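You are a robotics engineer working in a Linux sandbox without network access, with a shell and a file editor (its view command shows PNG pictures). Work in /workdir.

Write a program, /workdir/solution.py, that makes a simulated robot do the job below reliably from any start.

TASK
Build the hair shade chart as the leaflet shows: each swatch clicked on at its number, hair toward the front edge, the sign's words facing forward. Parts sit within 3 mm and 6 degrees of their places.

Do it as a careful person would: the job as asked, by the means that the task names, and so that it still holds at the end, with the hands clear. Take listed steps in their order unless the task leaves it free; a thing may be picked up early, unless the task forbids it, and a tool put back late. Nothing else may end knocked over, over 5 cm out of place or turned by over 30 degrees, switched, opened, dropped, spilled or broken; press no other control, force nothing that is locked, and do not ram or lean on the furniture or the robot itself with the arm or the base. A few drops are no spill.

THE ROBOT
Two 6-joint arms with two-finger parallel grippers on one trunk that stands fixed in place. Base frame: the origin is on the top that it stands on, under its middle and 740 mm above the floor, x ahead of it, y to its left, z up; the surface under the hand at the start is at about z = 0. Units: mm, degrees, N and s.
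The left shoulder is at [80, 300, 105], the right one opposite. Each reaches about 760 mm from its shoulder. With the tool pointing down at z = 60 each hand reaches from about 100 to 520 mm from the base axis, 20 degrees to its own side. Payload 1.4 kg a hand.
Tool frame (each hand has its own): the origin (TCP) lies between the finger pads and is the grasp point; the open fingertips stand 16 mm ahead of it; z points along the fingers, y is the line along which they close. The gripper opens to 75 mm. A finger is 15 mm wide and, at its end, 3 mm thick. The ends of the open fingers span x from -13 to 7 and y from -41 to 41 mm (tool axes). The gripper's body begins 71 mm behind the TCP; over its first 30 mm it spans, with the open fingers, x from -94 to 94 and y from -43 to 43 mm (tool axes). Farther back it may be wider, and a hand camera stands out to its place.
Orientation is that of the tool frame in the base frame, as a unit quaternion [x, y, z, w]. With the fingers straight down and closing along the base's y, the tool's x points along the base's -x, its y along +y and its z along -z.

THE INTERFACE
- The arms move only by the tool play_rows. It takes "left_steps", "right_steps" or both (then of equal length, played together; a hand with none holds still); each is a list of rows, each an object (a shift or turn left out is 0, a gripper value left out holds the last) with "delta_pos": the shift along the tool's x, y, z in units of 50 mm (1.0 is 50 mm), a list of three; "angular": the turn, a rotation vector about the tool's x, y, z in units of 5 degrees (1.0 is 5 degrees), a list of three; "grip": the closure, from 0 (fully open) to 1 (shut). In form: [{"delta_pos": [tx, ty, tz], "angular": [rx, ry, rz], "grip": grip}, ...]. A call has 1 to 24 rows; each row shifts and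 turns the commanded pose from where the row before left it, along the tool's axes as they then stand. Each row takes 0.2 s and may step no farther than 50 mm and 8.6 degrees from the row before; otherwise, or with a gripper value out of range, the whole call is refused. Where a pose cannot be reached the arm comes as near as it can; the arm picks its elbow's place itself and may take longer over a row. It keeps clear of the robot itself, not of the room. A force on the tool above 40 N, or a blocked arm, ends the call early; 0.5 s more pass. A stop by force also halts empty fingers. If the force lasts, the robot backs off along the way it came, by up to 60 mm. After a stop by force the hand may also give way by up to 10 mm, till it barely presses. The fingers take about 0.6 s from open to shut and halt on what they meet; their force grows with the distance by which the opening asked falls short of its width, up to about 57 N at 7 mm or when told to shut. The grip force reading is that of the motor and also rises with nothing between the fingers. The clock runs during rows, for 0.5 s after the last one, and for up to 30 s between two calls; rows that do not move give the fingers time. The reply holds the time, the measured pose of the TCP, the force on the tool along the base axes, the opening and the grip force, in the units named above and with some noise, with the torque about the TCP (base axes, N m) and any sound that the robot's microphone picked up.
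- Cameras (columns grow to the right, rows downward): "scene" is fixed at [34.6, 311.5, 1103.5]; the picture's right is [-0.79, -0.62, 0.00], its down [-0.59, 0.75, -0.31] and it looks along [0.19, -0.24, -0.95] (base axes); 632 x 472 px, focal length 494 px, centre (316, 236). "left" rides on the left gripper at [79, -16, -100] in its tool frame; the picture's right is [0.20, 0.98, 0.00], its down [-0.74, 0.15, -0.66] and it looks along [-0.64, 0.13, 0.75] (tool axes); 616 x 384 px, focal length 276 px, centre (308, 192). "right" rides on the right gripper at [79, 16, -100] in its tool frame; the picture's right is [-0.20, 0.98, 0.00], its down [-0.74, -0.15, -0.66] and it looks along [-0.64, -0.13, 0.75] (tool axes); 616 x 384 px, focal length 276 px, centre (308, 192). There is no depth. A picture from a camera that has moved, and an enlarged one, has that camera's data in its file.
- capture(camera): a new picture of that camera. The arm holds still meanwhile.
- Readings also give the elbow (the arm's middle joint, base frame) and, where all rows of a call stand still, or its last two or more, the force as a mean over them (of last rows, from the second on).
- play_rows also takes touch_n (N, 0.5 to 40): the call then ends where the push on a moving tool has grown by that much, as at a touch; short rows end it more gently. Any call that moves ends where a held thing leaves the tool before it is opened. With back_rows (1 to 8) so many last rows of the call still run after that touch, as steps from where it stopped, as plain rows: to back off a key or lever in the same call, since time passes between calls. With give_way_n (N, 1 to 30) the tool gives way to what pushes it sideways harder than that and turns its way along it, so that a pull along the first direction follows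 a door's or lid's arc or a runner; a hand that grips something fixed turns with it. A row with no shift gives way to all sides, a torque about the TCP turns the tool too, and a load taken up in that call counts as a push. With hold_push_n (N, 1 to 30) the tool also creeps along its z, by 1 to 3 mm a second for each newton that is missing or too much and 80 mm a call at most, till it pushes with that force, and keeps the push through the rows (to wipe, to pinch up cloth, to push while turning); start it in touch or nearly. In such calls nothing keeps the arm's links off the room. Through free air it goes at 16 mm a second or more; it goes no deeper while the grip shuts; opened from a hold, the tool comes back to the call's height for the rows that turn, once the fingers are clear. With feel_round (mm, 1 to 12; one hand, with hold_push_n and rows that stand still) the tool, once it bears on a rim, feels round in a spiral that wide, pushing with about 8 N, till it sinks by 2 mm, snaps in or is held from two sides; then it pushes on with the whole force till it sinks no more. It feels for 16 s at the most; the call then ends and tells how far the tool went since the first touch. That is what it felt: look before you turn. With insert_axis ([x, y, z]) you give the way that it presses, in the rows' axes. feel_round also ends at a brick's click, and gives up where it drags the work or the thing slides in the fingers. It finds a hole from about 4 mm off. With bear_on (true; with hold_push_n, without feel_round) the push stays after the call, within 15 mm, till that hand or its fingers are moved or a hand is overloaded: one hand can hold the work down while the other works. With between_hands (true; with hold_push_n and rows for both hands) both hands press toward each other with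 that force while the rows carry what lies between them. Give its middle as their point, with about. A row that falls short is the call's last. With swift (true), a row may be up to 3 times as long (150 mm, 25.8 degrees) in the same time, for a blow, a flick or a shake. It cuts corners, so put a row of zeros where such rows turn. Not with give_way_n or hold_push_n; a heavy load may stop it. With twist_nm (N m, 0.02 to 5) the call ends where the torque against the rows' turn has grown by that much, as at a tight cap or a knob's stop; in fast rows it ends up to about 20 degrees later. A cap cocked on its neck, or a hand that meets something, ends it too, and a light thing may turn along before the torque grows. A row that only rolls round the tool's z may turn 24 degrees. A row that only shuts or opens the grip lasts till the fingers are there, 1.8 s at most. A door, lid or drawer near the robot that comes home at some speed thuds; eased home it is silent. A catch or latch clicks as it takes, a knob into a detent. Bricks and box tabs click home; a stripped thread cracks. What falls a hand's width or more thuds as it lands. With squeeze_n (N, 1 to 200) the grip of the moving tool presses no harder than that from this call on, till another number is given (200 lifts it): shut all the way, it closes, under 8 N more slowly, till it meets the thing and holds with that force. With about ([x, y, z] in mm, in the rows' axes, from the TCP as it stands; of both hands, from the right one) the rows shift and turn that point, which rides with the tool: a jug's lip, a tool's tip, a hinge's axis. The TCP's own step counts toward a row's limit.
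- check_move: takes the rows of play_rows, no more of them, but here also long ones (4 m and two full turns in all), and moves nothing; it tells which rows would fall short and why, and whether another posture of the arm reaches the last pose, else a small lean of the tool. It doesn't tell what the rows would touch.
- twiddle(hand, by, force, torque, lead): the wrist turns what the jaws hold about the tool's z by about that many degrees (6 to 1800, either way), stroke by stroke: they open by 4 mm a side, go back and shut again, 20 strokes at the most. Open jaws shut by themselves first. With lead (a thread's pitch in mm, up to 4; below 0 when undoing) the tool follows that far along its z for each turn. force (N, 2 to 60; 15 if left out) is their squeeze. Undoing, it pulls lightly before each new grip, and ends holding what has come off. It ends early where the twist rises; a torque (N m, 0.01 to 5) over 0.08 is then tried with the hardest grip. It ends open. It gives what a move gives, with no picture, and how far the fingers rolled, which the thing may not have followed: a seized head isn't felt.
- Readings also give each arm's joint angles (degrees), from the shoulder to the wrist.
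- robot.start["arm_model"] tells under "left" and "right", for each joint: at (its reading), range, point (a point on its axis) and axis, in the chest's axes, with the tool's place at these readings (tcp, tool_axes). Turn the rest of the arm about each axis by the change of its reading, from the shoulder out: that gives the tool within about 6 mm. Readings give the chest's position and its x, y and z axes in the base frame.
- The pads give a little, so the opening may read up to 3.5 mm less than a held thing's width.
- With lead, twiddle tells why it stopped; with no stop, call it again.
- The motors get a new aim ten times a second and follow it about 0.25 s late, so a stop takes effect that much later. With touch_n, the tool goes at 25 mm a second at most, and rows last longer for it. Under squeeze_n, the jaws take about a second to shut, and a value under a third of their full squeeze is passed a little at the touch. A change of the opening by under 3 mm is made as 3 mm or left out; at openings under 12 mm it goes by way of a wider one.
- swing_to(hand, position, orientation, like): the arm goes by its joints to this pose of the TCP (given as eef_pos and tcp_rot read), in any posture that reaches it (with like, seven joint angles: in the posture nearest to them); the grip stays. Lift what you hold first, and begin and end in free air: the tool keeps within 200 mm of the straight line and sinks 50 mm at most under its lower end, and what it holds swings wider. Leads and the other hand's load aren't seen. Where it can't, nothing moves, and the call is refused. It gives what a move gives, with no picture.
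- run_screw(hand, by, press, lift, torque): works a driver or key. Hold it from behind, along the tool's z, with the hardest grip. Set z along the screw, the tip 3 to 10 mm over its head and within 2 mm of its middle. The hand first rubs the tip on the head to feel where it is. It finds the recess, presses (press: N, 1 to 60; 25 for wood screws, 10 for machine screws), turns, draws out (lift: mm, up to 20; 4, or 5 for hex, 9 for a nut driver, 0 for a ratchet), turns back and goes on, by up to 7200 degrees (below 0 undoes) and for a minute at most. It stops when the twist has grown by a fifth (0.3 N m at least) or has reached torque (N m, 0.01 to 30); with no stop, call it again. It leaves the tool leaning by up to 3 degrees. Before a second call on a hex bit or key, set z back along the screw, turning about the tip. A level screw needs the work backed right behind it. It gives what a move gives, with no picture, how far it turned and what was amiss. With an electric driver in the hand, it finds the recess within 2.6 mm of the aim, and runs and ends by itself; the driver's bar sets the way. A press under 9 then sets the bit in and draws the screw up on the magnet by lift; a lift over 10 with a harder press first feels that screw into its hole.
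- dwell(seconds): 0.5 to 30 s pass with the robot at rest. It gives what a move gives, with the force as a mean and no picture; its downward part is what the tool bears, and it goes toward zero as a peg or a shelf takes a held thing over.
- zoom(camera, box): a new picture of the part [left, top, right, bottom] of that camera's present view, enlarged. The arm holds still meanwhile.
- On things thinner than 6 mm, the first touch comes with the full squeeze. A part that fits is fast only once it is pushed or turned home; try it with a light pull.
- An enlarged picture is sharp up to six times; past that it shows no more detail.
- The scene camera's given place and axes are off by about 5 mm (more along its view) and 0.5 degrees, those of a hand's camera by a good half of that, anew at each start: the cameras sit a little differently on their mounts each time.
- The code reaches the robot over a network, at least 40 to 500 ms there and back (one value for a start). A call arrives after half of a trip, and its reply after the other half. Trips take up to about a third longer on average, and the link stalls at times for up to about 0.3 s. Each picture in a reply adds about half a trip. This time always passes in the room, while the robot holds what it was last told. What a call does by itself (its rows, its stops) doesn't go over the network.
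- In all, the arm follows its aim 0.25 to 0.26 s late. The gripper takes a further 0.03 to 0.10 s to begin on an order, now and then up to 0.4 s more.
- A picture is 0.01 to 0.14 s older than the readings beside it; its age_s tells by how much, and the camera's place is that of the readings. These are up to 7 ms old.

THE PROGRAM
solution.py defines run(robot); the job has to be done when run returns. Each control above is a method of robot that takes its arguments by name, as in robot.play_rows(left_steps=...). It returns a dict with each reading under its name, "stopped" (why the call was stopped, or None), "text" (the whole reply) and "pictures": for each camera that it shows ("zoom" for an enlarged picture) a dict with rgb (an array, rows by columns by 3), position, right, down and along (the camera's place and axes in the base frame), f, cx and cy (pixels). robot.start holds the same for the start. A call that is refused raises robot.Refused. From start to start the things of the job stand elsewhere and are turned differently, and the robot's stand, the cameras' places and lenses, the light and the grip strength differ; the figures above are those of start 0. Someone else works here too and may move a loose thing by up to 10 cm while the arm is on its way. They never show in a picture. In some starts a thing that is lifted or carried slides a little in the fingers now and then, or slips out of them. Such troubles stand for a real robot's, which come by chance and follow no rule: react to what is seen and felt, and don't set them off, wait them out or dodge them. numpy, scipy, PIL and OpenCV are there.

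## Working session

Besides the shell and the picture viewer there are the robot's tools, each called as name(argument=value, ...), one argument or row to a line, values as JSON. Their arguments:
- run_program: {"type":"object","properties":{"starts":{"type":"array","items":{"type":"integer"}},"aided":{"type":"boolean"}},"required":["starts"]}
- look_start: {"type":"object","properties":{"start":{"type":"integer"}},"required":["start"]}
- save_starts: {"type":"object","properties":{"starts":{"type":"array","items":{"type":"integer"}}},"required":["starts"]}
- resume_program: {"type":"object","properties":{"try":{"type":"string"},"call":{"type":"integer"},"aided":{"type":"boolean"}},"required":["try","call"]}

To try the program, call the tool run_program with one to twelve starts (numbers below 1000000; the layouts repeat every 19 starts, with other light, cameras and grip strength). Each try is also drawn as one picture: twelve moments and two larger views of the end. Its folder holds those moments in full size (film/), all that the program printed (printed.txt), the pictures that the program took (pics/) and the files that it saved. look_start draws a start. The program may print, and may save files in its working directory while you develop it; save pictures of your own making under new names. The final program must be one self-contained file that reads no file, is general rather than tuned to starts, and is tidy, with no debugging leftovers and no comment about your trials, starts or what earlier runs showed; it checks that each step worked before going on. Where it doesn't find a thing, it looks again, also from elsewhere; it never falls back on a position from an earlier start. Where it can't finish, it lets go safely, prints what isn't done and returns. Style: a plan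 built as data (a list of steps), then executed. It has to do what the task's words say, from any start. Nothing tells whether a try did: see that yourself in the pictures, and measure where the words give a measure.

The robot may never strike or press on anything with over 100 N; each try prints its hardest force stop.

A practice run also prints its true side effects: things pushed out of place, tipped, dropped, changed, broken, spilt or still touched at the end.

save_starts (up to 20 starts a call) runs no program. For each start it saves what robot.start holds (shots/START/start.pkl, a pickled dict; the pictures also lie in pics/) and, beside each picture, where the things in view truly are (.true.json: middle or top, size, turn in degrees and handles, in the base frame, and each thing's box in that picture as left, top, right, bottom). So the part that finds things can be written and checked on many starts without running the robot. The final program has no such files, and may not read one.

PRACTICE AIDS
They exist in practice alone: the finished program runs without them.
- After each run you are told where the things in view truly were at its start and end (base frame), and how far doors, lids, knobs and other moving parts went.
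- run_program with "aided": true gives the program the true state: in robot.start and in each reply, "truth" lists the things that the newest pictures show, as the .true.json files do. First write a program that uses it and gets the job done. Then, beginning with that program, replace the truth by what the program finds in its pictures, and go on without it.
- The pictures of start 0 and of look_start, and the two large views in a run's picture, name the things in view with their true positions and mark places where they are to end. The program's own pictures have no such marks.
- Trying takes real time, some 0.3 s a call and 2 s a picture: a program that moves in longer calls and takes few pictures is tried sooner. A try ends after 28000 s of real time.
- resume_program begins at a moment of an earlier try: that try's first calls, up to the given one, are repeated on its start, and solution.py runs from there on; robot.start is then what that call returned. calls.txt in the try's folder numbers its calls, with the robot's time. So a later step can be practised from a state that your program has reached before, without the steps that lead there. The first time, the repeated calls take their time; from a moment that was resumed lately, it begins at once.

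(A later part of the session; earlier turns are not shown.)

```bash
cd /workdir && cat src/d_parts.py
```

```text
# ---------------------------------------------------------------- the things of the job


def ink(text):
    """Unpacks the darkness (0 to 3) of a print, row by row."""
    return np.frombuffer(zlib.decompress(base64.b64decode(text)), np.uint8).astype(float)


NUMBER_INK = ink(
    "eNrNWO2S4yAMQ+b93/kC/pIN+XE7t712ZrdJXMBYlmwyxo8+APja7yAyJZ7L+sCu55T40SQDcsQz4JnJLaMaxtWwroohHRlvI/A2Ajqf+/hsam9t"
    "ecX7mNvLbeAN6vUOxTbhJXDjsx9CioCyHZ5ArZDM3BPBsbEF4+EIgqNg//ZNjt7fdgdGmQ1rGloDPtX2b7pb+8eia2x45tSNVXfZS91gBSGA+jgi"
    "LygRODu9EppJWRlR0J1LMuoJQ9m5ZzsRLHmwL5AZMAtT2u3FgFytGjKr9JmQi56Oz3V6tW4idfY+wikgviDfw6i/hdZzOBGFg4kURsW2BE5DtAZQ"
    "6tvfya9tmM3gI+QwrGVtZmWw4bP9MSc1yZLn4HB/edw7oxCMoupjeYXgCsD6n4ZxUKuP0AFuoDVsPYyQPoNZFIKcOw2kolHmiGo0FUZKnxu8FK2p"
    "e40q0if4GqguhEYjPVOo6vycmexc7rhklNInxAJOhqCHqCFrUfKGqpeHHb1HcdlGUlCsm0AYBgGFusHkX+faf2RdLZZ5syVjynmjGhM6HzJUy5JV"
    "BLkVsqgOC5A55exeUEoGG6aQeFEFaoUsa5b4CG9Q0l3zyh+Gi55Jlxp1TelPat9FB0ujJ1uYIojc4oaSyZHtg/pmEAZlRAHnQolCHLNciK5skfFi"
    "MOmjIsXShzJtlb4K1KebCYaGLlCEGnzu4SAio1yLiQRdACom4A6baGCPIr7ElfWspEM5oBGeRQxuz03j0DrDEIpQCU5Yko/ZKIVsj1vR+H3pE0ka"
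    "gQ9LsUWkdMGZMzX4xRBfVsFLx9GQtkAldUY3iFwMNpXXGYzea6OvoVkSvaiUbkmx0hNHrGZrY5QUbYrzOzgBtEh9/5BuobU+mk7KGeG21uVLGUXl"
    "R7hKJFR8LGotYXv9cfZ2lWntwFSGtDXOQ5z5PAW9f1R1pREi49DgqkDZo57B/gdQnfLaZI1OjZnU+0xUUhTwzG0Gc5Px47JU8TPmZP9SWkN600Cd"
    "yLBXDaeBT7e0OPBisBxUpdbjVklea86p3wHyBIGfU+oP+4sNdg==").reshape(12, -1)
SIGN_INK = ink(
    "eNq1UwGOwzAIw+b/f74Yk1u6rGt3uqFKSRNsDIGIUwMRl8bV6RUC4PAZdoI5Dc4Dgi8CM3EgHuGvibmKxE6s6zpcuHiDeOAY76Toeifm55XYpCCQ"
    "iof+C/2vYrB4Yu6CBQpXEJkMPIseJVbu9bH0Z8KMVSZ6ndfhDAVi1RZGYFet4FWz9h2K/TozmB6XpuqMCjQWvXz5pNx2YnRz0I4lONpdx1rD9F3Q"
    "kbw9K7K/Ay9gASLObHWuhBKkEVRSmY9+qINynluh1yID/bxOhTYrFrGHZzmtgcou7dHwJNlxvAKPURG+m6L6ASsm4GznDQ79etWpedf1I8OdMfmL"
    "8YvEX6nEPqE3EBsD8A8yfjvqB21vA0w=")

# The leaflet's chart, back row first: the strip's place, its rail's colour and, from the left, each shade's
# number, dot colour and hair colour. Colours are shares of white.
CHART = {
    "natural": (64, (.60, .47, .43), [
        ("1.0", (.24, .23, .24), (.10, .09, .09)), ("4.0", (.39, .30, .27), (.19, .13, .10)),
        ("7.0", (.88, .73, .51), (.61, .46, .30)), ("10.0", (1.0, .98, .92), (.82, .77, .66))]),
    "warm": (-20, (1.0, .66, .43), [
        ("5.6", (.76, .29, .28), (.37, .08, .07)), ("6.4", (.98, .52, .32), (.70, .30, .16)),
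        ("8.3", (1.0, .85, .41), (.70, .49, .19)), ("9.5", (1.0, .78, .85), (.80, .48, .56))]),
    "fashion": (-104, (.58, .43, .80), [
        ("V2", (.48, .31, .79), (.21, .10, .38)), ("B1", (.30, .40, .91), (.16, .24, .58)),
        ("T3", (.31, .78, .80), (.11, .44, .45)), ("S1", (.82, .84, .88), (.42, .43, .46))]),
}
COLUMNS = (78, 26, -26, -78)
WHITE, INK, GOLD, GREEN, WOOD = (.95, .95, .95), "ink", "gold", (.34, .45, .37), (.80, .70, .52)
SLATE, SOOT, PURPLE = (.40, .40, .41), (.30, .27, .27), (.22, .14, .38)
UP, BELOW, FRONT = (0, 0, 1), (0, 0, -1), (-1, 0, 0)
BASE_TOP, PLATE, PEG_X, SOCKET_X, SOCKET_Y, SLOT_FOOT = 16, 4.2, 13, 127.8, 100, 16
EDGE_TO_EDGE, UNSEEN = 62, -0.3
PINS = [(row[0] - 4, y) for row in CHART.values() for y in (-109, 109)]


def facing(points, normal):
    return np.c_[points, np.tile(normal, (len(points), 1))]


def coat(box, inset=2.5, step=9):
    """Points with their normals on all faces of a box."""
    box, faces = np.reshape(box, (3, 2)), []
    spans = [np.linspace(lo + inset, hi - inset, max(2, round((hi - lo) / step))) for lo, hi in box]
    for a, side in itertools.product(range(3), range(2)):
        faces.append(facing(grid(*spans[:a], [box[a, side]], *spans[a + 1:]), (2 * side - 1) * np.eye(3)[a]))
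    return np.vstack(faces)


class Entry:
    """How a part goes into its seat: it is aimed at a start on the base, coming from some way in front of it,
    and is then led along some legs, each a list of poses and a height.

    The probes are points of the part. They are aimed within some millimetres in x and y, and must end each leg
    less than its height above their seat. If not, all is tried again, shifted by the next nudge.
    """

    RING = np.array([(0, 0), (0, 0), (1, 0), (-1, 0), (0, 1), (0, -1), (2, 0), (-2, 0)])

    def __init__(self, start, legs, probes, within, nudge, in_front=0, speed=0.1):
        self.start, self.legs, self.probes, self.within = start, legs, probes, within
        self.nudges, self.in_front, self.speed = nudge * self.RING, in_front, speed


class Thing:
    """Something on the table, with its pose T once it has been found.

    paint: (colour, points with normals). stances: the ways it can lie, of which the first `usual` are likely.
    proof, proof_seated: the score of a sighting that leaves no doubt, anywhere and in its seat.
    evidence: how far its last sighting went beyond the proof. glimpse: its pose and score at the scene camera's last check.
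    mirages: where, and from where, it seemed to be but was not. blunders: the moves with it that went wrong.
    rests: the ways it may be set down. pinches: (point, closing axis, width, cost). seat: its place on the base.
    skews: the angles by which the fingers may lean off its faces, which come square as they shut.
    """

    stances = rests = [np.eye(3)]
    pinches, skews, seat, middle, clicks, small = (), [0], None, np.zeros(3), False, False
    swivel, usual, proof, proof_seated, grip_step, rest_fee = 180, 1, 1.1, 0.95, 7.5, 1

    def __init__(self, name):
        self.name, self.blunders, self.mirages = name, [], []
        self.clicked = self.stuck = False
        self.glimpse = np.eye(4), np.inf
        self.lose()

    def lose(self):
        self.T, self.evidence, self.clues, self.seated = None, UNSEEN, [], False

    def dismiss(self):
        """Gives up its pose as a false one."""
        note("  DISMISS", self.name, self.T[:3, 3])  #D
        self.mirages += [(app(T, self.middle), view.T[:3, 3]) for view, T in self.clues[:1]]
        self.lose()

    def core(self):
        """Points spread through its main parts."""
        return app(self.T, np.vstack([grid(*np.linspace(*box.T, 7)[1::2].T) for box in self.shape.boxes[:2]]))

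    def share_within(self, other):
        """How much of it lies within another thing."""
        return (other.shape.distance(app(inv(other.T), self.core())) < 0).mean()

    def marks(self, view, T):
        """How well the fine detail agrees with a pose: above 0 for, below 0 against."""
        return 0.0

    def refuge(self, width):
        """Where it is put back, if need be, now that it has been taken at some width."""
        return self.T

    def twins(self):
        """The motions that leave its outer form as it is."""
        return [np.eye(4)]

    def seen_at(self, sighting):
        """Takes a new pose, turned the way that the fine detail in the last few views speaks for."""
        T, self.evidence = sighting.T, sighting.evidence
        clues = [(sighting.view, T)] + self.clues[:3]
        twin = max(self.twins(), key=lambda twin: sum(0.6 ** age * self.marks(v, P @ twin) for age, (v, P) in enumerate(clues)))
        self.T, self.clues = T @ twin, [(v, P @ twin) for v, P in clues]


class Base(Thing):
    swivel = 40
    shape = Shape([block(0, 0, 296, 260, 0, 14), block(0, 0, 292, 256, 14, BASE_TOP)]
                  + [wall for s in (-1, 1) for wall in frame_of(SOCKET_X, s * SOCKET_Y, 26.6, 26.6, 3.9, BASE_TOP, 28)],
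                  [(x, y, z, r) for x, y in PINS for z, r in ((29, 2.6), (27.3, 4), (BASE_TOP, 4))],
                  [block(x, y, 6, 6, BASE_TOP, 28.8) for x, y in PINS], bevel=0.2)
    paint = [(SLATE, facing(grid(np.linspace(-141, 141, 8), np.linspace(-123, 123, 8), [BASE_TOP]), UP))]


class Tray(Thing):
    swivel, proof = 40, 0.95
    shape = Shape([block(0, 0, 320, 270, 0, 6)], lines=[(grid([-154, 154], [-129, 129], [6])[[0, 1, 3, 2, 0]], UP)])
    paint = [(colour, facing(np.r_[grid([-x, x], np.linspace(-y, y, 7), [6]), grid(np.linspace(-x, x, 9), [-y, y], [6])], UP))
             for colour, x, y in ((GREEN, 148, 123), (WOOD, 157, 132))]


class Leaflet(Thing):
    """Its frame lies in the leaning sheet, at the middle of the lower edge."""

    swivel, stances, proof = 10, [Ry(-60)], 0.85
    shape = Shape([(0, 302.4, -210.5, 210.5, -1, 0)], soft=[(0, 300, -205, 205, -3, -1)], bevel=0.1,
                  lines=[(grid([x], [-201, 201], [0]), UP) for x in (7.7, 95.3, 183, 270.6)]
                  + [(grid([x, 270], [y], [0]), UP) for x, y in ((8, 201.5), (8, 100.7), (95, 0), (95, -100.7), (8, -201.5))])
    paint = [(SOOT, facing(np.r_[grid([25, 45, 65], [10, 40, -110, -140], [0]), grid([205, 225], [140, 160], [0])], UP)),
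             (SLATE, facing(grid([125, 205], [50, -50, -151], [0]), UP)),
             (WHITE, facing(np.r_[grid([15, 45, 70], [-192, -70, -35, 80, 105]), grid([286], [-30, -80, -130, -190])] @ np.eye(2, 3), UP))]


class Strip(Thing):
    shape = Shape([block(0, 0, 80, 240, 0, PLATE), (24.2, 40, -120, 120, PLATE, 20)]
                  + [block(PEG_X, y, 10, 10, PLATE, 11.2) for y in COLUMNS],
                  [(-4, y, PLATE, 4.5) for y in (-109, 109)] + [(-19, y, PLATE + 0.1, 9) for y in COLUMNS], bevel=0.75)
    pinches = [((32.1, y, 12.5), 0, 15.8, abs(y) / 150) for y in (0, -52, 52)] + [((PEG_X, y, 12.5), 1, 10, 5) for y in (-26, 26)]
    middle, skews = np.array([14, 0, 6]), [0, -7, 7, -14, 14]

    def __init__(self, row):
        super().__init__(row + " strip")
        x, rail, shades = CHART[row]
        self.seat = shift(x, 0, BASE_TOP)
        self.entry = Entry(shift(z=16.5) @ self.seat, [([shift(z=-5) @ self.seat], 5)], grid([-4], [-109, 109], [0]), 1, 1.6)
        self.paint = ([(rail, facing(grid([29, 36], [-113, -52, 0, 52, 113], [20]), UP)),
                       (WHITE, facing(grid([-34, -10], [-97, -52, 0, 52, 97], [PLATE]), UP))]
                      + [(dot, facing(grid([-23, -15], [y - 4, y + 4], [PLATE]), UP)) for y, (_, dot, _) in zip(COLUMNS, shades)])


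class Swatch(Thing):
    clicks, small, proof, proof_seated = True, True, 1.5, 1.35
    stances = [np.eye(3), Rx(90), Rx(-90), Rx(180), Ry(90)]
    rests = [np.eye(3), Ry(90)]
    shape = Shape([block(0, 0, 19, 22, 0, 17)], soft=[(-40, -16, -11, 11, 0, 11), (-16, -9, -8, 8, 0, 11), (-48, -40, -7, 7, 0, 5)],
                  lines=[(grid([-5.2, 5.2], [-5.2, 5.2], [0])[[0, 1, 3, 2, 0]], BELOW)],
                  tube=[(-50, 4.9, 2.6, 3), (-46, 7, 3.7, 3.3), (-40, 9.4, 4.5, 3.9), (-34, 11.1, 5, 4.8), (-28, 11.6, 5.4, 5.5),
                        (-20, 10.8, 5.6, 5.9), (-15, 9.3, 5.1, 6.3), (-10, 6.9, 4.4, 6.8)], step=1.5, bevel=0.7)
    pinches = [((-1, 0, 9.5), 1, 22, 0), ((-4, 0, 9.5), 1, 22, 0.02), ((0, 0, 8.5), 2, 17, 0), ((-28, 0, 6.5), 1, 22, 3)]
    middle = np.array([-12, 0, 8])

    def __init__(self, row, column):
        x, _, shades = CHART[row]
        number, _, hair = shades[column]
        super().__init__("swatch " + number)
        self.seat = shift(x + PEG_X, COLUMNS[column], BASE_TOP + PLATE)
        self.entry = Entry(shift(z=10.5) @ self.seat, [([shift(z=-7) @ self.seat], 2.5)], np.zeros((1, 3)), 0.8, 1.4, in_front=4)
        self.number = NUMBER_INK[4 * list(CHART).index(row) + column]
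        self.paint = [(hair, coat((-44, -15, -7, 7, 2, 9))), (INK, facing(grid([0], [-3, 0, 3], [17]), UP)),
                      (WHITE, coat(self.shape.boxes[0], 2))]

    def marks(self, view, T):
        label, underside = grid(np.linspace(6, -6, 17), np.linspace(9, -9, 25), [17]), grid(*[np.linspace(-7.5, 7.5, 5)] * 2, [0])
        return view.reads(T, label, UP, self.number) + 0.6 * view.reads(T, underside, BELOW, 1.0 * (np.abs(underside).max(1) < 5))


class Post(Thing):
    """Its slot opens toward its own -y. It goes in leaning: one corner dips into the socket and is drawn to its walls."""

    stances, usual, proof, proof_seated, small = [np.eye(3), Ry(90), Ry(20)], 2, 1.5, 0.9, True
    rests = [np.eye(3)] + [Ry(90) @ Rz(turn) for turn in (0, 90, 180, 270)]
    shape = Shape([block(0, 0, 18, 18, 0, 70)], step=1.5, bevel=0.7)
    paint = [(GOLD, coat(shape.boxes[0]))]
    pinches = [((0, 0, z), axis, 18, (54 - z) / 150) for z in (54, 40, 16) for axis in (0, 1)]
    middle = np.array([0, 0, 35])

    def __init__(self, name, side):
        super().__init__(name)
        socket, facing_in = shift(SOCKET_X, side * SOCKET_Y, BASE_TOP), pose(Rz(90 - 90 * side))
        self.seat = socket @ facing_in
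        way = [socket @ shift(-out, side * out, z) @ turned_about((-9, 9 * side, 0), Ry(-lean) @ Rx(-side * lean)) @ facing_in
               for out, z, lean in ((-3, 15, 6), (-3, 8, 6), (5, 6, 6), (5, 3, 5), (3, 1, 1), (0, -5, 0))]
        self.entry = Entry(way[0], [(way[1:], 4)], np.zeros((1, 3)), 1.3, 1.6)

    def twins(self):
        return [turned_about(self.middle, Rx(flip) @ Rz(turn)) for flip in (0, 180) for turn in (0, 90, 180, 270)]

    def marks(self, view, T):
        side = view.contrast(T, grid([0], [-9], np.linspace(22, 64, 8)), (0, -1, 0), (5.8, 0, 0))
        foot = view.contrast(T, grid([0], [-9], [4, 7, 10]), (0, -1, 0), (5.8, 0, 0))
        end = view.contrast(T, grid([-1, 1], [-7, -5], [70]), UP, (5.8, 0, 0))
        return 0.5 * side + 0.5 * end - 0.5 * max(foot, 0)


class Sign(Thing):
    """It goes in one end at a time, the right one first, rubbing to and fro on the post till the slot takes it.

    Lying flat, it can only be taken by its edges, and must be passed on to the other hand.
    """

    grip_step, rest_fee, beside_holder = 3.75, 5, None
    seat = shift(SOCKET_X, 0, BASE_TOP + SLOT_FOOT)
    shape = Shape([block(0, 0, 4, 192, 0, 62)], lines=[([(-2, -95, 9), (-2, 95, 9)], FRONT)], bevel=0.3)
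    paint = [(PURPLE, facing(grid([-2], [-90, -50, -25, 0, 25, 50, 90], [5]), FRONT)),
             (INK, facing(grid([-2], np.linspace(-75, 75, 11), [33]), FRONT)),
             (WHITE, np.vstack([facing(grid([2 * s], np.linspace(-90, 90, 7), [18, 57]), (s, 0, 0)) for s in (-1, 1)]))]
    pinches = ([((0, y, 52), 0, 4, abs(abs(y) - 45) / 60) for y in range(-60, 61, 15)]
               + [((x, y, 31), 2, EDGE_TO_EDGE, abs(y) / 200) for x in (-5.5, 5.5) for y in range(-50, 51, 25)])
    middle = np.array([0, 0, 31])

    def __init__(self, name):
        super().__init__(name)
        corners = grid([0], [-96, 96], [0])

        def at(y, z, roll, x=0, yaw=0):
            return self.seat @ shift(x, y, z) @ turned_about(corners[0], Rz(yaw) @ Rx(roll))

        def zigzag(first, last, count, x=0, yaw=0):
            return [at(*place, (-1) ** k * x, (-1) ** k * yaw) for k, place in enumerate(np.linspace(first, last, count))]

        engage = [*zigzag((10, 42, 8), (-1, 42, 8), 9, x=3), at(-4, 42, 6), *zigzag((-4, 42, 4), (-4, 40, 0), 4, yaw=1.7),
                  *zigzag((-3, 39, 0), (2, 36, 0), 4, yaw=1.1), at(0, 34, 0)]
        lower = [*zigzag((0, 24, 0), (0, 6, 0), 3, yaw=0.6), at(0, -4, 0)]
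        self.entry = Entry(at(13, 42, 8), [(engage, 47), (lower, 7)], corners, (1.2, 2), np.array([1.5, 2.5]), in_front=20, speed=0.05)

    @property
    def stances(self):
        return [np.eye(3)] + [Ry(90), Ry(-90)] * bool(self.blunders)

    def refuge(self, width):
        if self.beside_holder is None:
            self.beside_holder = self.T @ shift(-34)
        return self.T if width == EDGE_TO_EDGE else self.beside_holder

    def marks(self, view, T):
        return view.reads(T, grid([-2], np.linspace(52, 18, 18), np.linspace(88, -88, 89))[:, [0, 2, 1]], FRONT, SIGN_INK)
```

```bash
cd /workdir && cat src/g_plan.py
```

```text
# ---------------------------------------------------------------- what is where, and how to move it

ROBOT = Shape([], soft=[block(0, 0, 116, 116, 0, 70), block(0, 0, 80, 80, 0, 1000)]
              + [block(60, y, *size) for y in (-300, 300) for size in ((96, 50, 0, 150), (76, 76, 0, 150), (50, 96, 0, 150), (80, 210, 0, 20))])
HOLDER = Shape([], soft=[block(0, y, 30, 16, 0, 14) for y in (-70, 70)])
GRIPPER = Shape([], soft=[(-27, 8, -25, 25, -11, 16), (-62, 16, -45, 45, -71, -11), (-96, 110, -60, 60, -260, -71)])
HOVER, STAND_OFF = 30, 70


class World:
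    def __init__(self, parts):
        self.base, self.leaflet, self.trays = Base("base"), Leaflet("leaflet"), [Tray("left tray"), Tray("right tray")]
        self.parts, self.things = parts, [self.base, *self.trays, self.leaflet, *parts]
        self.holder = []

    def shapes(self, things=None, without=None):
        return [(t.shape, t.T) for t in (self.things if things is None else things) if t.T is not None and t is not without]

    def loose(self):
        return [part for part in self.parts if not part.seated]

    def doubtful(self):
        return [thing for thing in self.trays + self.loose() if thing.evidence < 0]

    def chart(self):
        return [self.base] + [part for part in self.parts if part.seated]

    def untangle(self):
        """Of two parts that seem to take up the same room, dismisses the less certain."""
        for weak, strong in itertools.combinations(sorted(self.loose(), key=lambda part: part.evidence), 2):
            if len(self.shapes([weak, strong])) == 2 and max(weak.share_within(strong), strong.share_within(weak)) > 0.15:
                weak.dismiss()

    def floor(self):
        return Relief(self.shapes(self.trays + self.chart()) + self.holder * bool(self.parts[-1].blunders))

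    def relief(self, *without):
        return Relief(self.shapes([thing for thing in self.things if thing not in without]) + [(ROBOT, np.eye(4))] + self.holder)

    def seat(self, thing):
        return self.base.T @ thing.seat

    def in_place(self, thing):
        return thing.T is not None and (np.abs(to_twist(inv(self.seat(thing)) @ thing.T)) < (5.5, 5.5, 4, 7, 7, 7)).all()

    def way_in(self, thing):
        """The poses that a part passes on its way to its seat, from where it first hovers."""
        poses = self.base.T @ np.concatenate([[thing.entry.start]] + [leg for leg, _ in thing.entry.legs])
        return [shift(-1 - thing.entry.in_front, 0, 10) @ poses[0], *poses]


class Grips:
    """Ways to hold a thing: the tool's poses in its frame, the widths between the fingers and what each costs."""

    def __init__(self, thing, skew):
        rows, askew = [], turned_about(PINCH, Rx(skew)) @ shift(z=-0.16 * abs(skew))
        for (point, axis, width, cost), sign, angle in itertools.product(thing.pinches, (1, -1), np.arange(0, 360, thing.grip_step)):
            y = sign * np.eye(3)[axis]
            z = rotv(y * np.radians(angle)) @ np.eye(3)[axis - 1]
            R = np.c_[np.cross(y, z), y, z]
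            rows.append((pose(R, point - R @ PINCH) @ askew, width, cost + (skew / 9) ** 2))
        self.poses, self.widths, self.costs = map(np.array, zip(*rows))

    def rate(self, arm, T, others, relief):
        """What it costs an arm to hold the thing at a pose, and to reach some others, in each way; infinite where it can't."""
        cost = np.full(len(self.poses), np.inf)
        tools = T @ self.poses
        ok = np.flatnonzero((tools[:, 2, 2] < -0.3) & (np.abs(tools[:, 2, 1]) < 0.6))
        near = np.clip(arm.chain.ik(pose(Ry(-15) @ DOWN, T[:3, 3])), *arm.chain.limits.T)
        q = arm.correction.readings(np.array([T, *others])[:, None] @ self.poses[ok], near)
        room, bend = arm.chain.room(q).min(0), q[..., 2].min(0) + arm.chain.kink
        strain = 0.08 * np.maximum(0, 8 - room) + np.maximum(0, 3 - bend / 12) ** 2
        ok, q, strain = ok[room > 2], q[0, room > 2], strain[room > 2]
        if not len(ok):
            return cost
        tools = tools[ok]
        fingers = finger_points(2) + np.multiply.outer(self.widths[ok] / 2, np.sign(finger_points(2)) * (0, 1, 0))
        fingers[:, 1::2, 1] += 3.5 * np.sign(fingers[:, 1::2, 1])
        fingers, body = app(tools, fingers), app(tools, BODY)
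        tight, close, wide = (relief.clearance(fingers, margin) for margin in (1, 4, 10))
        shanks = fingers[:, finger_points(2)[:, 2] < -15]
        brushing = sum(fee * (relief.clearance(shanks, margin) < 3) for margin, fee in ((4, 1.5), (10, 1.5), (15, 0.6)))
        barely, above = (relief.clearance(body, margin) for margin in (1, 10))
        lever = norm((arm.chain.joints(q)[:, 2] - app(tools, PINCH[None])[:, 0])[:, :2])
        level_gaze = np.maximum(0, (tools @ arm.mount)[:, 2, 2] + 0.35)
        value = (self.costs[ok] + 1.5 * level_gaze + strain + (lever / 190) ** 2 + 0.02 * np.maximum(0, q[:, 0] - 70)
                 + 0.25 * (close < 0) + 0.1 * (wide < 0) + brushing + 0.02 * np.clip(20 - above, 0, 20) + 4 * (above < 7))
        cost[ok] = np.where((tight > 0) & (barely > 4), value, np.inf)
        return cost


# Taking a thing with one arm and grip, and setting it down at a target, which is its seat if the move is final.
# If the target is in the air, the other hand then takes over with a move of its own.
Move = collections.namedtuple("Move", "cost thing arm grip width target final then", defaults=[None])


class Handling:
    """What it costs to take a thing, and to hold it elsewhere, with each arm and grip."""

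    def __init__(self, world, arms, thing, ignoring=()):
        self.arms, self.thing, self.relief = arms, thing, world.relief(thing, *ignoring)
        self.skewed, self.seat = [Grips(thing, skew) for skew in thing.skews], world.seat(thing)
        corners = app(thing.T, thing.shape.corners)
        unsunk = shift(z=max(0, self.relief.under(corners).min() - corners[:, 2].min())) @ thing.T
        takings = np.array([self.rate(unsunk, skew=k) for k in range(len(self.skewed))])
        self.taking, self.best_skew = takings.min(0), takings.argmin(0)
        self.seating = self.rate(self.seat, world.way_in(thing))
        self.hindrance = min(self.taking.min(), 10) + min(self.seating.min(), 10)
        for blunder in thing.blunders:
            alike = (self.skewed[0].poses[:, :3, :3] * blunder.grip[:3, :3]).sum((1, 2)) > 2.95
            self.taking += np.concatenate([(arm is blunder.arm) * (0.2 + 0.5 * alike) for arm in arms])

    def rate(self, T, others=None, skew=0):
        return np.concatenate([self.skewed[skew].rate(arm, T, others or [shift(z=HOVER) @ T], self.relief) for arm in self.arms])

    def resting(self, places):
        return np.array([self.rate(T) for T in places]).reshape(len(places), len(self.taking))

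    def cheapest(self, targets, costs):
        """The best move, if there is any, to one of some targets, given what each arm and grip cost from there on."""
        costs = self.taking + costs
        if not np.isfinite(costs).any():
            return None
        row, column = np.unravel_index(costs.argmin(), costs.shape)
        grips = self.skewed[self.best_skew[column]]
        hand, k = divmod(column, len(grips.poses))
        return Move(costs.min(), self.thing, self.arms[hand], grips.poses[k], grips.widths[k], targets[row], targets[row] is self.seat)


def headroom(thing, T, tool):
    """How far a tool at a thing must rise for its fingers to pass over it."""
    return max(HOVER, app(T, thing.shape.corners)[:, 2].max() - app(tool, PINCH)[2] + 16)


def resting_places(thing, rests, relief, middle):
    """Free, level poses, well within the table's ends, at which a thing can be set down to be taken anew, with their costs."""
    spots = grid(np.arange(110, 520, 12), np.arange(-520, 620, 12))
    level = relief.under(spots)
    anchors = np.r_[grid([130, 330], [-440, -170, 330, 480]), [(140, -40), (140, 70), (230, -140), (330, -300), thing.T[:2, 3]]]
    places, fees = [], []
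    for stance, yaw in itertools.product(rests, range(0, 360, 20)):
        T = pose(Rz(yaw) @ stance)
        T[:3, 3] = -np.r_[app(T, thing.middle)[:2], app(T, thing.shape.corners)[:, 2].min()]
        size = thing.shape.hi - thing.shape.lo
        foot = app(T, grid(*(np.linspace(lo, lo + s, int(s / 16) + 2) for lo, s in zip(thing.shape.lo, size))))
        foot = spots[:, None] + foot[foot[:, 2] < 0.1, :2]
        free = ((relief.under(foot) == level[:, None]) & (relief.under(foot, 10) == level[:, None])).all(1) & (level < 8)
        free &= (np.abs(foot[..., 1] - middle[1]) < 510).all(1)
        roomy = (relief.under(foot, 18) == level[:, None]).all(1)
        if free.any():
            for k in np.unique((norm(spots - anchors[:, None]) + 1e6 * ~free + 40 * ~roomy).argmin(1)):
                places.append(shift(*spots[k], level[k]) @ T)
                fees.append(thing.rest_fee + 0.1 * ~roomy[k] + 0.1 * (level[k] == 0) + norm(spots[k] - thing.T[:2, 3]) / 3000)
    return places, np.reshape(fees, (-1, 1))


def passing_move(ways):
    """A move that holds a thing out for the other hand, which comes from the side and takes it as its seat asks."""
    grips, moves = ways.skewed[0], []
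    for taker, seating in zip(ways.arms, np.split(ways.seating, 2)):
        k, side = seating.argmin(), taker.chain.side
        then = Move(seating[k], ways.thing, taker, grips.poses[k], grips.widths[k], ways.seat, True)
        tools = [pose(Rz(side * yaw) @ Ry(pitch) @ Rz(roll), (300, side * y, 150))
                 for y, yaw, pitch, roll in itertools.product((0, 60), (45, 65, 85), (110, 125), (90, -90))]
        places = [tool @ inv(then.grip) for tool in tools if taker.chain.room(taker.angles(tool @ shift(z=-STAND_OFF))) > 6]
        apart = np.array([GRIPPER.distance(P).min() for P in app(inv(then.grip) @ grips.poses, np.vstack([finger_points(75), BODY]))])
        crowding = np.concatenate([np.where((apart > 18) & (arm is not taker), 20 / np.maximum(apart, 1), np.inf) for arm in ways.arms])
        move = ways.cheapest(places, ways.resting(places) + crowding + then.cost)
        moves += [move._replace(then=then)] if move else []
    return min(moves, key=lambda move: move.cost, default=None)


def onward_move(world, arms, thing):
    """The first move of the cheapest way to a thing's seat, by way of resting places if need be."""
    ways = Handling(world, arms, thing)
    best = ways.cheapest([ways.seat], ways.seating[None])
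    for rests, patience in (thing.rests[:1], 0.2), (thing.rests, 1.8):
        if best and best.cost < ways.taking.min() + thing.rest_fee + patience:
            break
        places, fees = resting_places(thing, rests, ways.relief, world.base.T[:3, 3])
        there, from_grip = ways.resting(places), ways.seating
        for _ in range(4):
            from_place = fees + (there + from_grip).min(1, keepdims=True)
            from_grip = np.minimum(from_grip, (there + from_place).min(0, initial=np.inf))
        best = ways.cheapest([ways.seat, *places], np.vstack([ways.seating, there + from_place]))
    return best or passing_move(ways)


def clearing_move(world, arms, thing):
    """If loose parts are much in a thing's way, a move that sets aside the one that is most to blame."""
    def spot(part):
        return app(part.T, part.middle)

    def hindrance(ignoring):
        return Handling(world, arms, thing, ignoring).hindrance

    loose = [part for part in world.loose() if part.T is not None]
    near = [part for part in loose if part.small and part is not thing and not world.in_place(part)
            and norm(spot(part) - [spot(thing), world.seat(thing)[:3, 3]]).min() < 140]
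    if not near or hindrance([]) < hindrance(near) + 1.3:
        return None
    for part in sorted(near, key=lambda part: hindrance([part]) - hindrance([other for other in near if other is not part]))[:2]:
        ways = Handling(world, arms, part)
        places, fees = resting_places(part, part.rests[:2], ways.relief, world.base.T[:3, 3])
        others = np.array([spot(other) for other in loose + [thing] * 2 if other is not part])
        crowding = [[2 * np.maximum(0, 1 - norm(others - app(T, part.middle)) / 150).sum()] for T in places]
        move = ways.cheapest(places, ways.resting(places) + fees + np.reshape(crowding, fees.shape))
        if move and ways.taking.min() < hindrance([]) - hindrance(near) + 0.5:
            return move
    return None


def route(arm, goal, relief, width):
    """Joint angles to pass through, so that the hand and its load stay above everything on the way."""
    points = np.vstack([finger_points(arm.width), finger_points(width), BODY])
    if arm.held:
        points = np.vstack([points] + [app(arm.hold, coat(box, 0, 14)[:, :3]) for box in arm.held.shape.boxes])
    ends, options = np.array([arm.aim - arm.droop, goal]), []
    stand, offsets, rest = arm.correction.errors(goal)
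    for tuck, rise in [*itertools.product([0], (0, 2.5, 5, 8, 12, 17)), *itertools.product((0.4, 1), (5, 15, 25))]:
        corners = ends + tuck * (REST - ends) * (0, 1, 1, 1, 1, 0) - rise * np.eye(6)[1]
        free = relief.clearance(app(stand @ arm.chain.fk(np.linspace(*corners, 40) + offsets) @ rest, points), 10)
        options.append((min((free - 13 * np.minimum(1, 0.3 + 3 * np.sin(np.linspace(0, np.pi, 40)))).min(), 0) - 0.3 * len(options), corners))
    return [*max(options, key=lambda option: option[0])[1], goal]
```

```bash
cd /workdir && cat src/i_job.py
```

```text
# ---------------------------------------------------------------- the job

LOOKOUTS = np.array([(30, -10, 75, 80, 90, 90), (50, 25, 75, 70, 100, -50), (45, 5, 100, 62, 90, 30),
                     (0, -25, 90, 80, 90, 90), (-15, 5, 60, 80, 90, 90)], float)
PRESS_FORCES, MOST_MOVES, MOST_SETBACKS = (24, 33), 14, 4


class Builder:
    def __init__(self, robot, parts):
        self.link, self.world = Link(robot), World(parts)
        self.arms = [Arm(self.link, hand) for hand in ("left", "right")]
        self.eyes = Eyes(self.link, self.arms, self.world)
        self.stale = self.upset = False

    # Moving about

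    def sweep(self, arm, goal, width=None):
        """Moves an arm to some joint angles, over whatever is in the way."""
        arm.anchor()
        arm.fix = np.eye(4)
        corners = route(arm, goal, self.world.relief(arm.held), width or arm.width)
        arm.play([*arm.paced(corners, 0.7 if arm.held else 1), goal], width)

    def clear_away(self, but=None):
        for arm in self.arms:
            if arm is not but and arm.q[0] > REST[0] + 5:
                self.sweep(arm, REST)

    def travel(self, arm, T, width=None):
        self.clear_away(but=arm)
        arm.fix = np.eye(4)
        self.sweep(arm, arm.angles(T), width)

    # Looking

    def survey(self):
        """Swings both arms out of the scene camera's sight and finds everything."""
        aside = np.r_[-90, REST[1:]]
        for arm in self.arms:
            self.sweep(arm, aside)
            arm.play(arm.paced([self.eyes.hideout(arm)], 1))
        try:
            self.eyes.survey()
        finally:
            for arm in self.arms:
                arm.play(arm.paced([aside, REST], 1))
                arm.anchored = None
        self.stale = False

    def look_around(self, wanted):
        """Looks from the hands, from one lookout after the other, for as long as more is wanted."""
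        for arm, q in itertools.product(reversed(self.arms), LOOKOUTS):
            if wanted():
                self.clear_away(but=arm)
                self.sweep(arm, q, 75)
                view = self.eyes.look(arm)
                snap("cal", view, self.world.shapes())  #D
                if view.placed:
                    self.eyes.review(view)
                if view.placed and self.world.doubtful() and view.T[2, 3] > 300:
                    self.eyes.find_doubtful(arm.view(zoom=1.875), around(view.T[:3, 3], 340))

    def get_ready(self):
        """Finds everything. Looking from all lookouts also teaches where the hands truly are."""
        self.survey()
        self.look_around(lambda: True)
        self.look_around(self.world.doubtful)
        sign = self.world.parts[-1]
        if sign.T is not None:
            self.world.holder = [(HOLDER, shift(z=-sign.T[2, 3]) @ sign.T)]

    def sight(self, arm):
        """Where the held part is over the chart, by a fresh picture."""
        view = self.eyes.look(arm, at_chart=True)
        if not view.placed:
            raise Setback("the chart is not where it was")
        self.eyes.in_hand(view, arm)

    # Handling a part

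    def approach(self, thing, move):
        """Hovers over a thing and tells whether it lies as the move expects."""
        expected, tool = thing.T, thing.T @ move.grip
        self.travel(move.arm, shift(z=headroom(thing, thing.T, tool)) @ tool, max(move.width + 13, 45))
        self.eyes.examine(self.eyes.look(move.arm), thing)
        return max(gap(expected, thing.T)) < 8

    def close_on(self, thing, move):
        """Shuts the fingers on a thing, which comes square between them."""
        arm = move.arm
        arm.grip(0)
        note("  width", arm.width)  #D
        if not max(move.width - 5.5, 1.5) < arm.width < move.width + 2:
            raise Setback("the fingers missed it")
        hold, pinch, axis = inv(arm.tool) @ thing.T, app(move.grip, PINCH), np.abs(move.grip[:3, 1]).argmax()
        squared = rotv(np.cross(hold[:3, axis] * np.sign(hold[1, axis]), (0, 1, 0))) @ hold[:3, :3]
        arm.hold = arm.first_hold = pose(squared, app(hold, pinch) * (1, 0, 1) - squared @ pinch)
        arm.held, arm.taken_at = thing, thing.refuge(move.width)
        thing.clicked = False
        spy(arm, "grip")  #D

    def pick(self, thing, move):
        """Takes a thing and lifts it. For the edges of a flat one, the fingertips go right down."""
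        arm, T = move.arm, thing.T @ move.grip
        T[2, 3] += max(0, 3.2 - self.world.relief(thing).clearance(app(T, finger_points(move.width + 2)), 0))
        arm.settle(shift(z=headroom(thing, thing.T, T) - 10) @ T, T, width=move.width + 13)
        if gap(arm.tool, T)[0] > 2:
            arm.settle(T)
        if move.width == EDGE_TO_EDGE:
            arm.play(arm.shaken(arm.angles(shift(z=-5.5) @ T))[2:])
        self.close_on(thing, move)
        arm.glide(shift(z=HOVER) @ arm.tool)

    def let_go(self, arm, rest=None):
        """Opens the fingers with the arm relaxed, and lifts them clear. The part comes to lie as high and level as its rest."""
        thing, rise = arm.held, HOVER
        if thing:
            thing.T, arm.held = arm.tool @ arm.hold, None
            if rest is not None:
                thing.T = pose(rest[:3, :3], np.r_[thing.T[:2, 3], rest[2, 3]])
            rise = headroom(thing, thing.T, arm.tool)
        arm.play([arm.q] * 3, min(arm.width + 13, 75))
        arm.glide(shift(z=rise) @ arm.tool)

    def put_down(self, thing, move):
        arm = move.arm
        self.travel(arm, shift(z=20) @ move.target @ inv(arm.hold))
        self.eyes.in_hand(self.eyes.look(arm), arm)
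        arm.play(arm.straight([shift(z=z) @ move.target @ inv(arm.hold) for z in (12, -2)], 0.2))
        self.let_go(arm, move.target)

    def pass_on(self, thing, move):
        """Holds a thing out for the other hand, which takes it on to its seat. Whichever hand ends up empty draws back."""
        giver, taker, grip = move.arm, move.then.arm, move.then.grip
        self.travel(giver, move.target @ inv(giver.hold))
        self.eyes.in_hand(self.eyes.look(giver), giver)
        thing.T = giver.tool @ giver.hold
        self.sweep(taker, taker.angles(thing.T @ grip @ shift(z=-STAND_OFF)), 35)
        try:
            for z in (-35, 0):
                self.eyes.examine(self.eyes.look(taker), thing)
                taker.settle(thing.T @ grip @ shift(z=z - 25), thing.T @ grip @ shift(z=z))
            self.close_on(thing, move.then)
            giver.held = None
        finally:
            empty, width = (taker, 35) if giver.held else (giver, 75)
            empty.anchor()
            empty.play([empty.q] * 3, width)
            empty.glide(empty.tool @ shift(z=-45))
        self.insert(thing, move.then)

    def aim(self, arm, entry, start):
        """Brings the held part to the start of its way in."""
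        lifted, tool = shift(z=max(0, -arm.misses(entry.probes, start)[:, 2].min())) @ arm.tool, start @ inv(arm.hold)
        arm.settle(lifted, shift(-entry.in_front) @ tool, tool)
        self.sight(arm)
        for _ in range(4):
            miss, tool = arm.misses(entry.probes, start), start @ inv(arm.hold)
            note("  aim", miss)  #D
            if miss[:, 2].min() > 4:
                arm.glide(shift(-entry.in_front, 0, 3) @ arm.tool)
                arm.glide(shift(-entry.in_front) @ tool)
            elif (np.abs(miss[:, :2]) < entry.within).all():
                break
            arm.settle(tool)

    def lead(self, arm, entry, way):
        """Leads the held part through some poses, and tells how far above its seat it ends."""
        way = way @ inv(arm.hold)
        arm.play([*arm.straight(way, entry.speed), *arm.shaken(arm.angles(way[-1]))[2:]])
        note("  DOWN", arm.misses(entry.probes, self.world.seat(arm.held)), arm.reading("wrist_force"))  #D
        return arm.misses(entry.probes, self.world.seat(arm.held))[:, 2].max()

    def enter(self, arm, entry):
        """Leads the held part along its way in, again and again till it has gone in."""
        for nudge in entry.nudges:
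            base = self.world.base.T @ shift(*nudge)
            self.aim(arm, entry, base @ entry.start)
            if all(self.lead(arm, entry, base @ way) < height for way, height in entry.legs):
                return
        raise Setback("it does not go in")

    def insert(self, thing, move):
        arm = move.arm
        self.travel(arm, self.world.way_in(thing)[0] @ inv(arm.hold))
        self.sight(arm)
        self.enter(arm, thing.entry)
        self.let_go(arm)
        thing.T = move.target
        self.eyes.examine(self.eyes.look(arm, at_chart=True), thing)
        note("  RESULT", thing.name, to_twist(inv(move.target) @ thing.T))  #D

    def press_home(self, thing, move):
        """Presses on a swatch's clip with the shut fingertips till it is heard to click."""
        arm, R = move.arm, (self.world.seat(thing) @ move.grip)[:3, :3]
        tip, top = np.array([1 - np.clip(30 * R[2, 0], -3, 3), 0, 16]), app(self.world.seat(thing), (0, 0, thing.shape.hi[2]))
        above, touching, clear = (pose(R, top + (0, 0, z) - R @ tip) for z in (5, -2.5, 18))
        for force in PRESS_FORCES:
            arm.settle(above, width=0)
            pressing = arm.angles(touching) + np.outer([0.15, 0.4, 0.7, 0.92, 1, 1, 0.7, 0.35, 0.1], arm.push(np.array([0, 0, -force]), top))
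            arm.play([*arm.straight([touching], 0.1), *pressing, *map(arm.angles, (touching, above, clear))])
            note("  pressed", force, thing.clicked)  #D
            if thing.clicked:
                return

    def take_back(self, arm):
        """Returns what a hand still holds to where it was taken. Tried for a second time, it leaves that undone."""
        thing, origin, arm.taken_at = arm.held, arm.taken_at, None
        arm.grip(0)
        if arm.width < 1.5:
            arm.held = None
            thing.lose()
        elif origin is not None:
            arm.glide(shift(z=max(0, 95 - app(arm.tool @ arm.hold, thing.shape.corners)[:, 2].min())) @ arm.tool)
            self.travel(arm, shift(z=HOVER) @ origin @ inv(arm.hold))
            self.eyes.look(arm)
            arm.glide(origin @ inv(arm.hold), 0.15)
            self.let_go(arm, origin)

    def recover(self):
        """After a setback, brings both hands into free air and empty."""
        for arm in self.arms if self.upset else ():
            arm.anchor()
            if arm.held:
                self.take_back(arm)
            if arm.held or self.world.relief().clearance(app(arm.tool, finger_points(arm.width)), 10) < 5:
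                self.let_go(arm)
        self.upset = False

    def choose_move(self, thing):
        checkpoint(self, thing.name)  #D
        if thing.T is None or self.stale:
            self.survey()
            self.look_around(lambda: thing.evidence < 0)
        if thing.T is None:
            raise Setback("it is not to be seen")
        move = clearing_move(self.world, self.arms, thing) or onward_move(self.world, self.arms, thing)
        if move is None:
            raise Setback("no hand can take it")
        note(" move", move.arm.hand, round(move.cost, 2), move.final, "ASIDE " + move.thing.name if move.thing is not thing else "", move.target[:3, 3], round(yaw_of(move.target)), round(tilt_of(move.target)), "grip", move.grip[:3, 2], app(move.grip, PINCH))  #D
        return move

    def make(self, thing, move):
        if not self.approach(thing, move):
            return
        if not self.world.in_place(thing) or thing.stuck and not thing.clicked:
            self.pick(thing, move)
            (self.insert if move.final else self.pass_on if move.then else self.put_down)(thing, move)
        if self.world.in_place(thing):
            if thing.clicks and not thing.clicked:
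                self.press_home(thing, move)
            thing.T, thing.stuck = self.world.seat(thing), thing.clicks and not thing.clicked
            thing.seated = not thing.stuck

    def advance(self, thing):
        """Takes a part one move nearer to its seat. Till it is through, the move counts as one that went wrong."""
        self.recover()
        move = self.choose_move(thing)
        self.link.work = move.thing
        move.thing.blunders.append(move)
        self.make(move.thing, move)
        move.thing.blunders.pop()

    def attempt(self, action, *arguments):
        try:
            action(*arguments)
            return True
        except Setback as trouble:
            print("Setback:", trouble)
            note("SETBACK", trouble)  #D
            self.upset = self.stale = True
            return False

    def fit(self, thing):
        """Makes move after move, and starts afresh after setbacks, till a part is in its seat."""
        setbacks = 0
        for _ in range(MOST_MOVES):
            if thing.seated or setbacks == MOST_SETBACKS:
                return
            setbacks += not self.attempt(self.advance, thing)

    def carry_out(self, step):
        """Fits a step's parts, looks the whole chart over, and sees again to whatever is not found in its seat."""
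        if all(part.seated for part in step.needs) and not all(part.seated for part in step.parts):
            for part in step.parts:
                self.fit(part)
            fitted = self.world.chart()[1:]
            self.recover()
            self.survey()
            for part in fitted:
                self.fit(part)

    def finish(self):
        """Leaves both hands empty and clear."""
        for action in (self.recover, self.recover, self.clear_away):
            self.attempt(action)


Step = collections.namedtuple("Step", "parts needs")


def make_plan():
    """The leaflet's steps in their order: the parts to fit, and those that must be in place for it."""
    strips, posts = {row: Strip(row) for row in CHART}, [Post("left post", 1), Post("right post", -1)]
    return [Step(list(strips.values()), needs=[]),
            *(Step([Swatch(row, column) for column in range(len(COLUMNS))], needs=[strips[row]]) for row in CHART),
            Step(posts, needs=[]),
            Step([Sign("sign")], needs=posts)]


def run(robot):
    plan = make_plan()
    builder = Builder(robot, [part for step in plan for part in step.parts])
    builder.plan = plan  #D
    if any(builder.attempt(builder.get_ready) for _ in range(2)):
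        for step in plan * 2:
            builder.attempt(builder.carry_out, step)
    builder.finish()
    undone = [part.name for part in builder.world.loose()]
    print("Not done: " + ", ".join(undone) if undone else "The shade chart is built.")
    checkpoint(builder, "end")  #D
```

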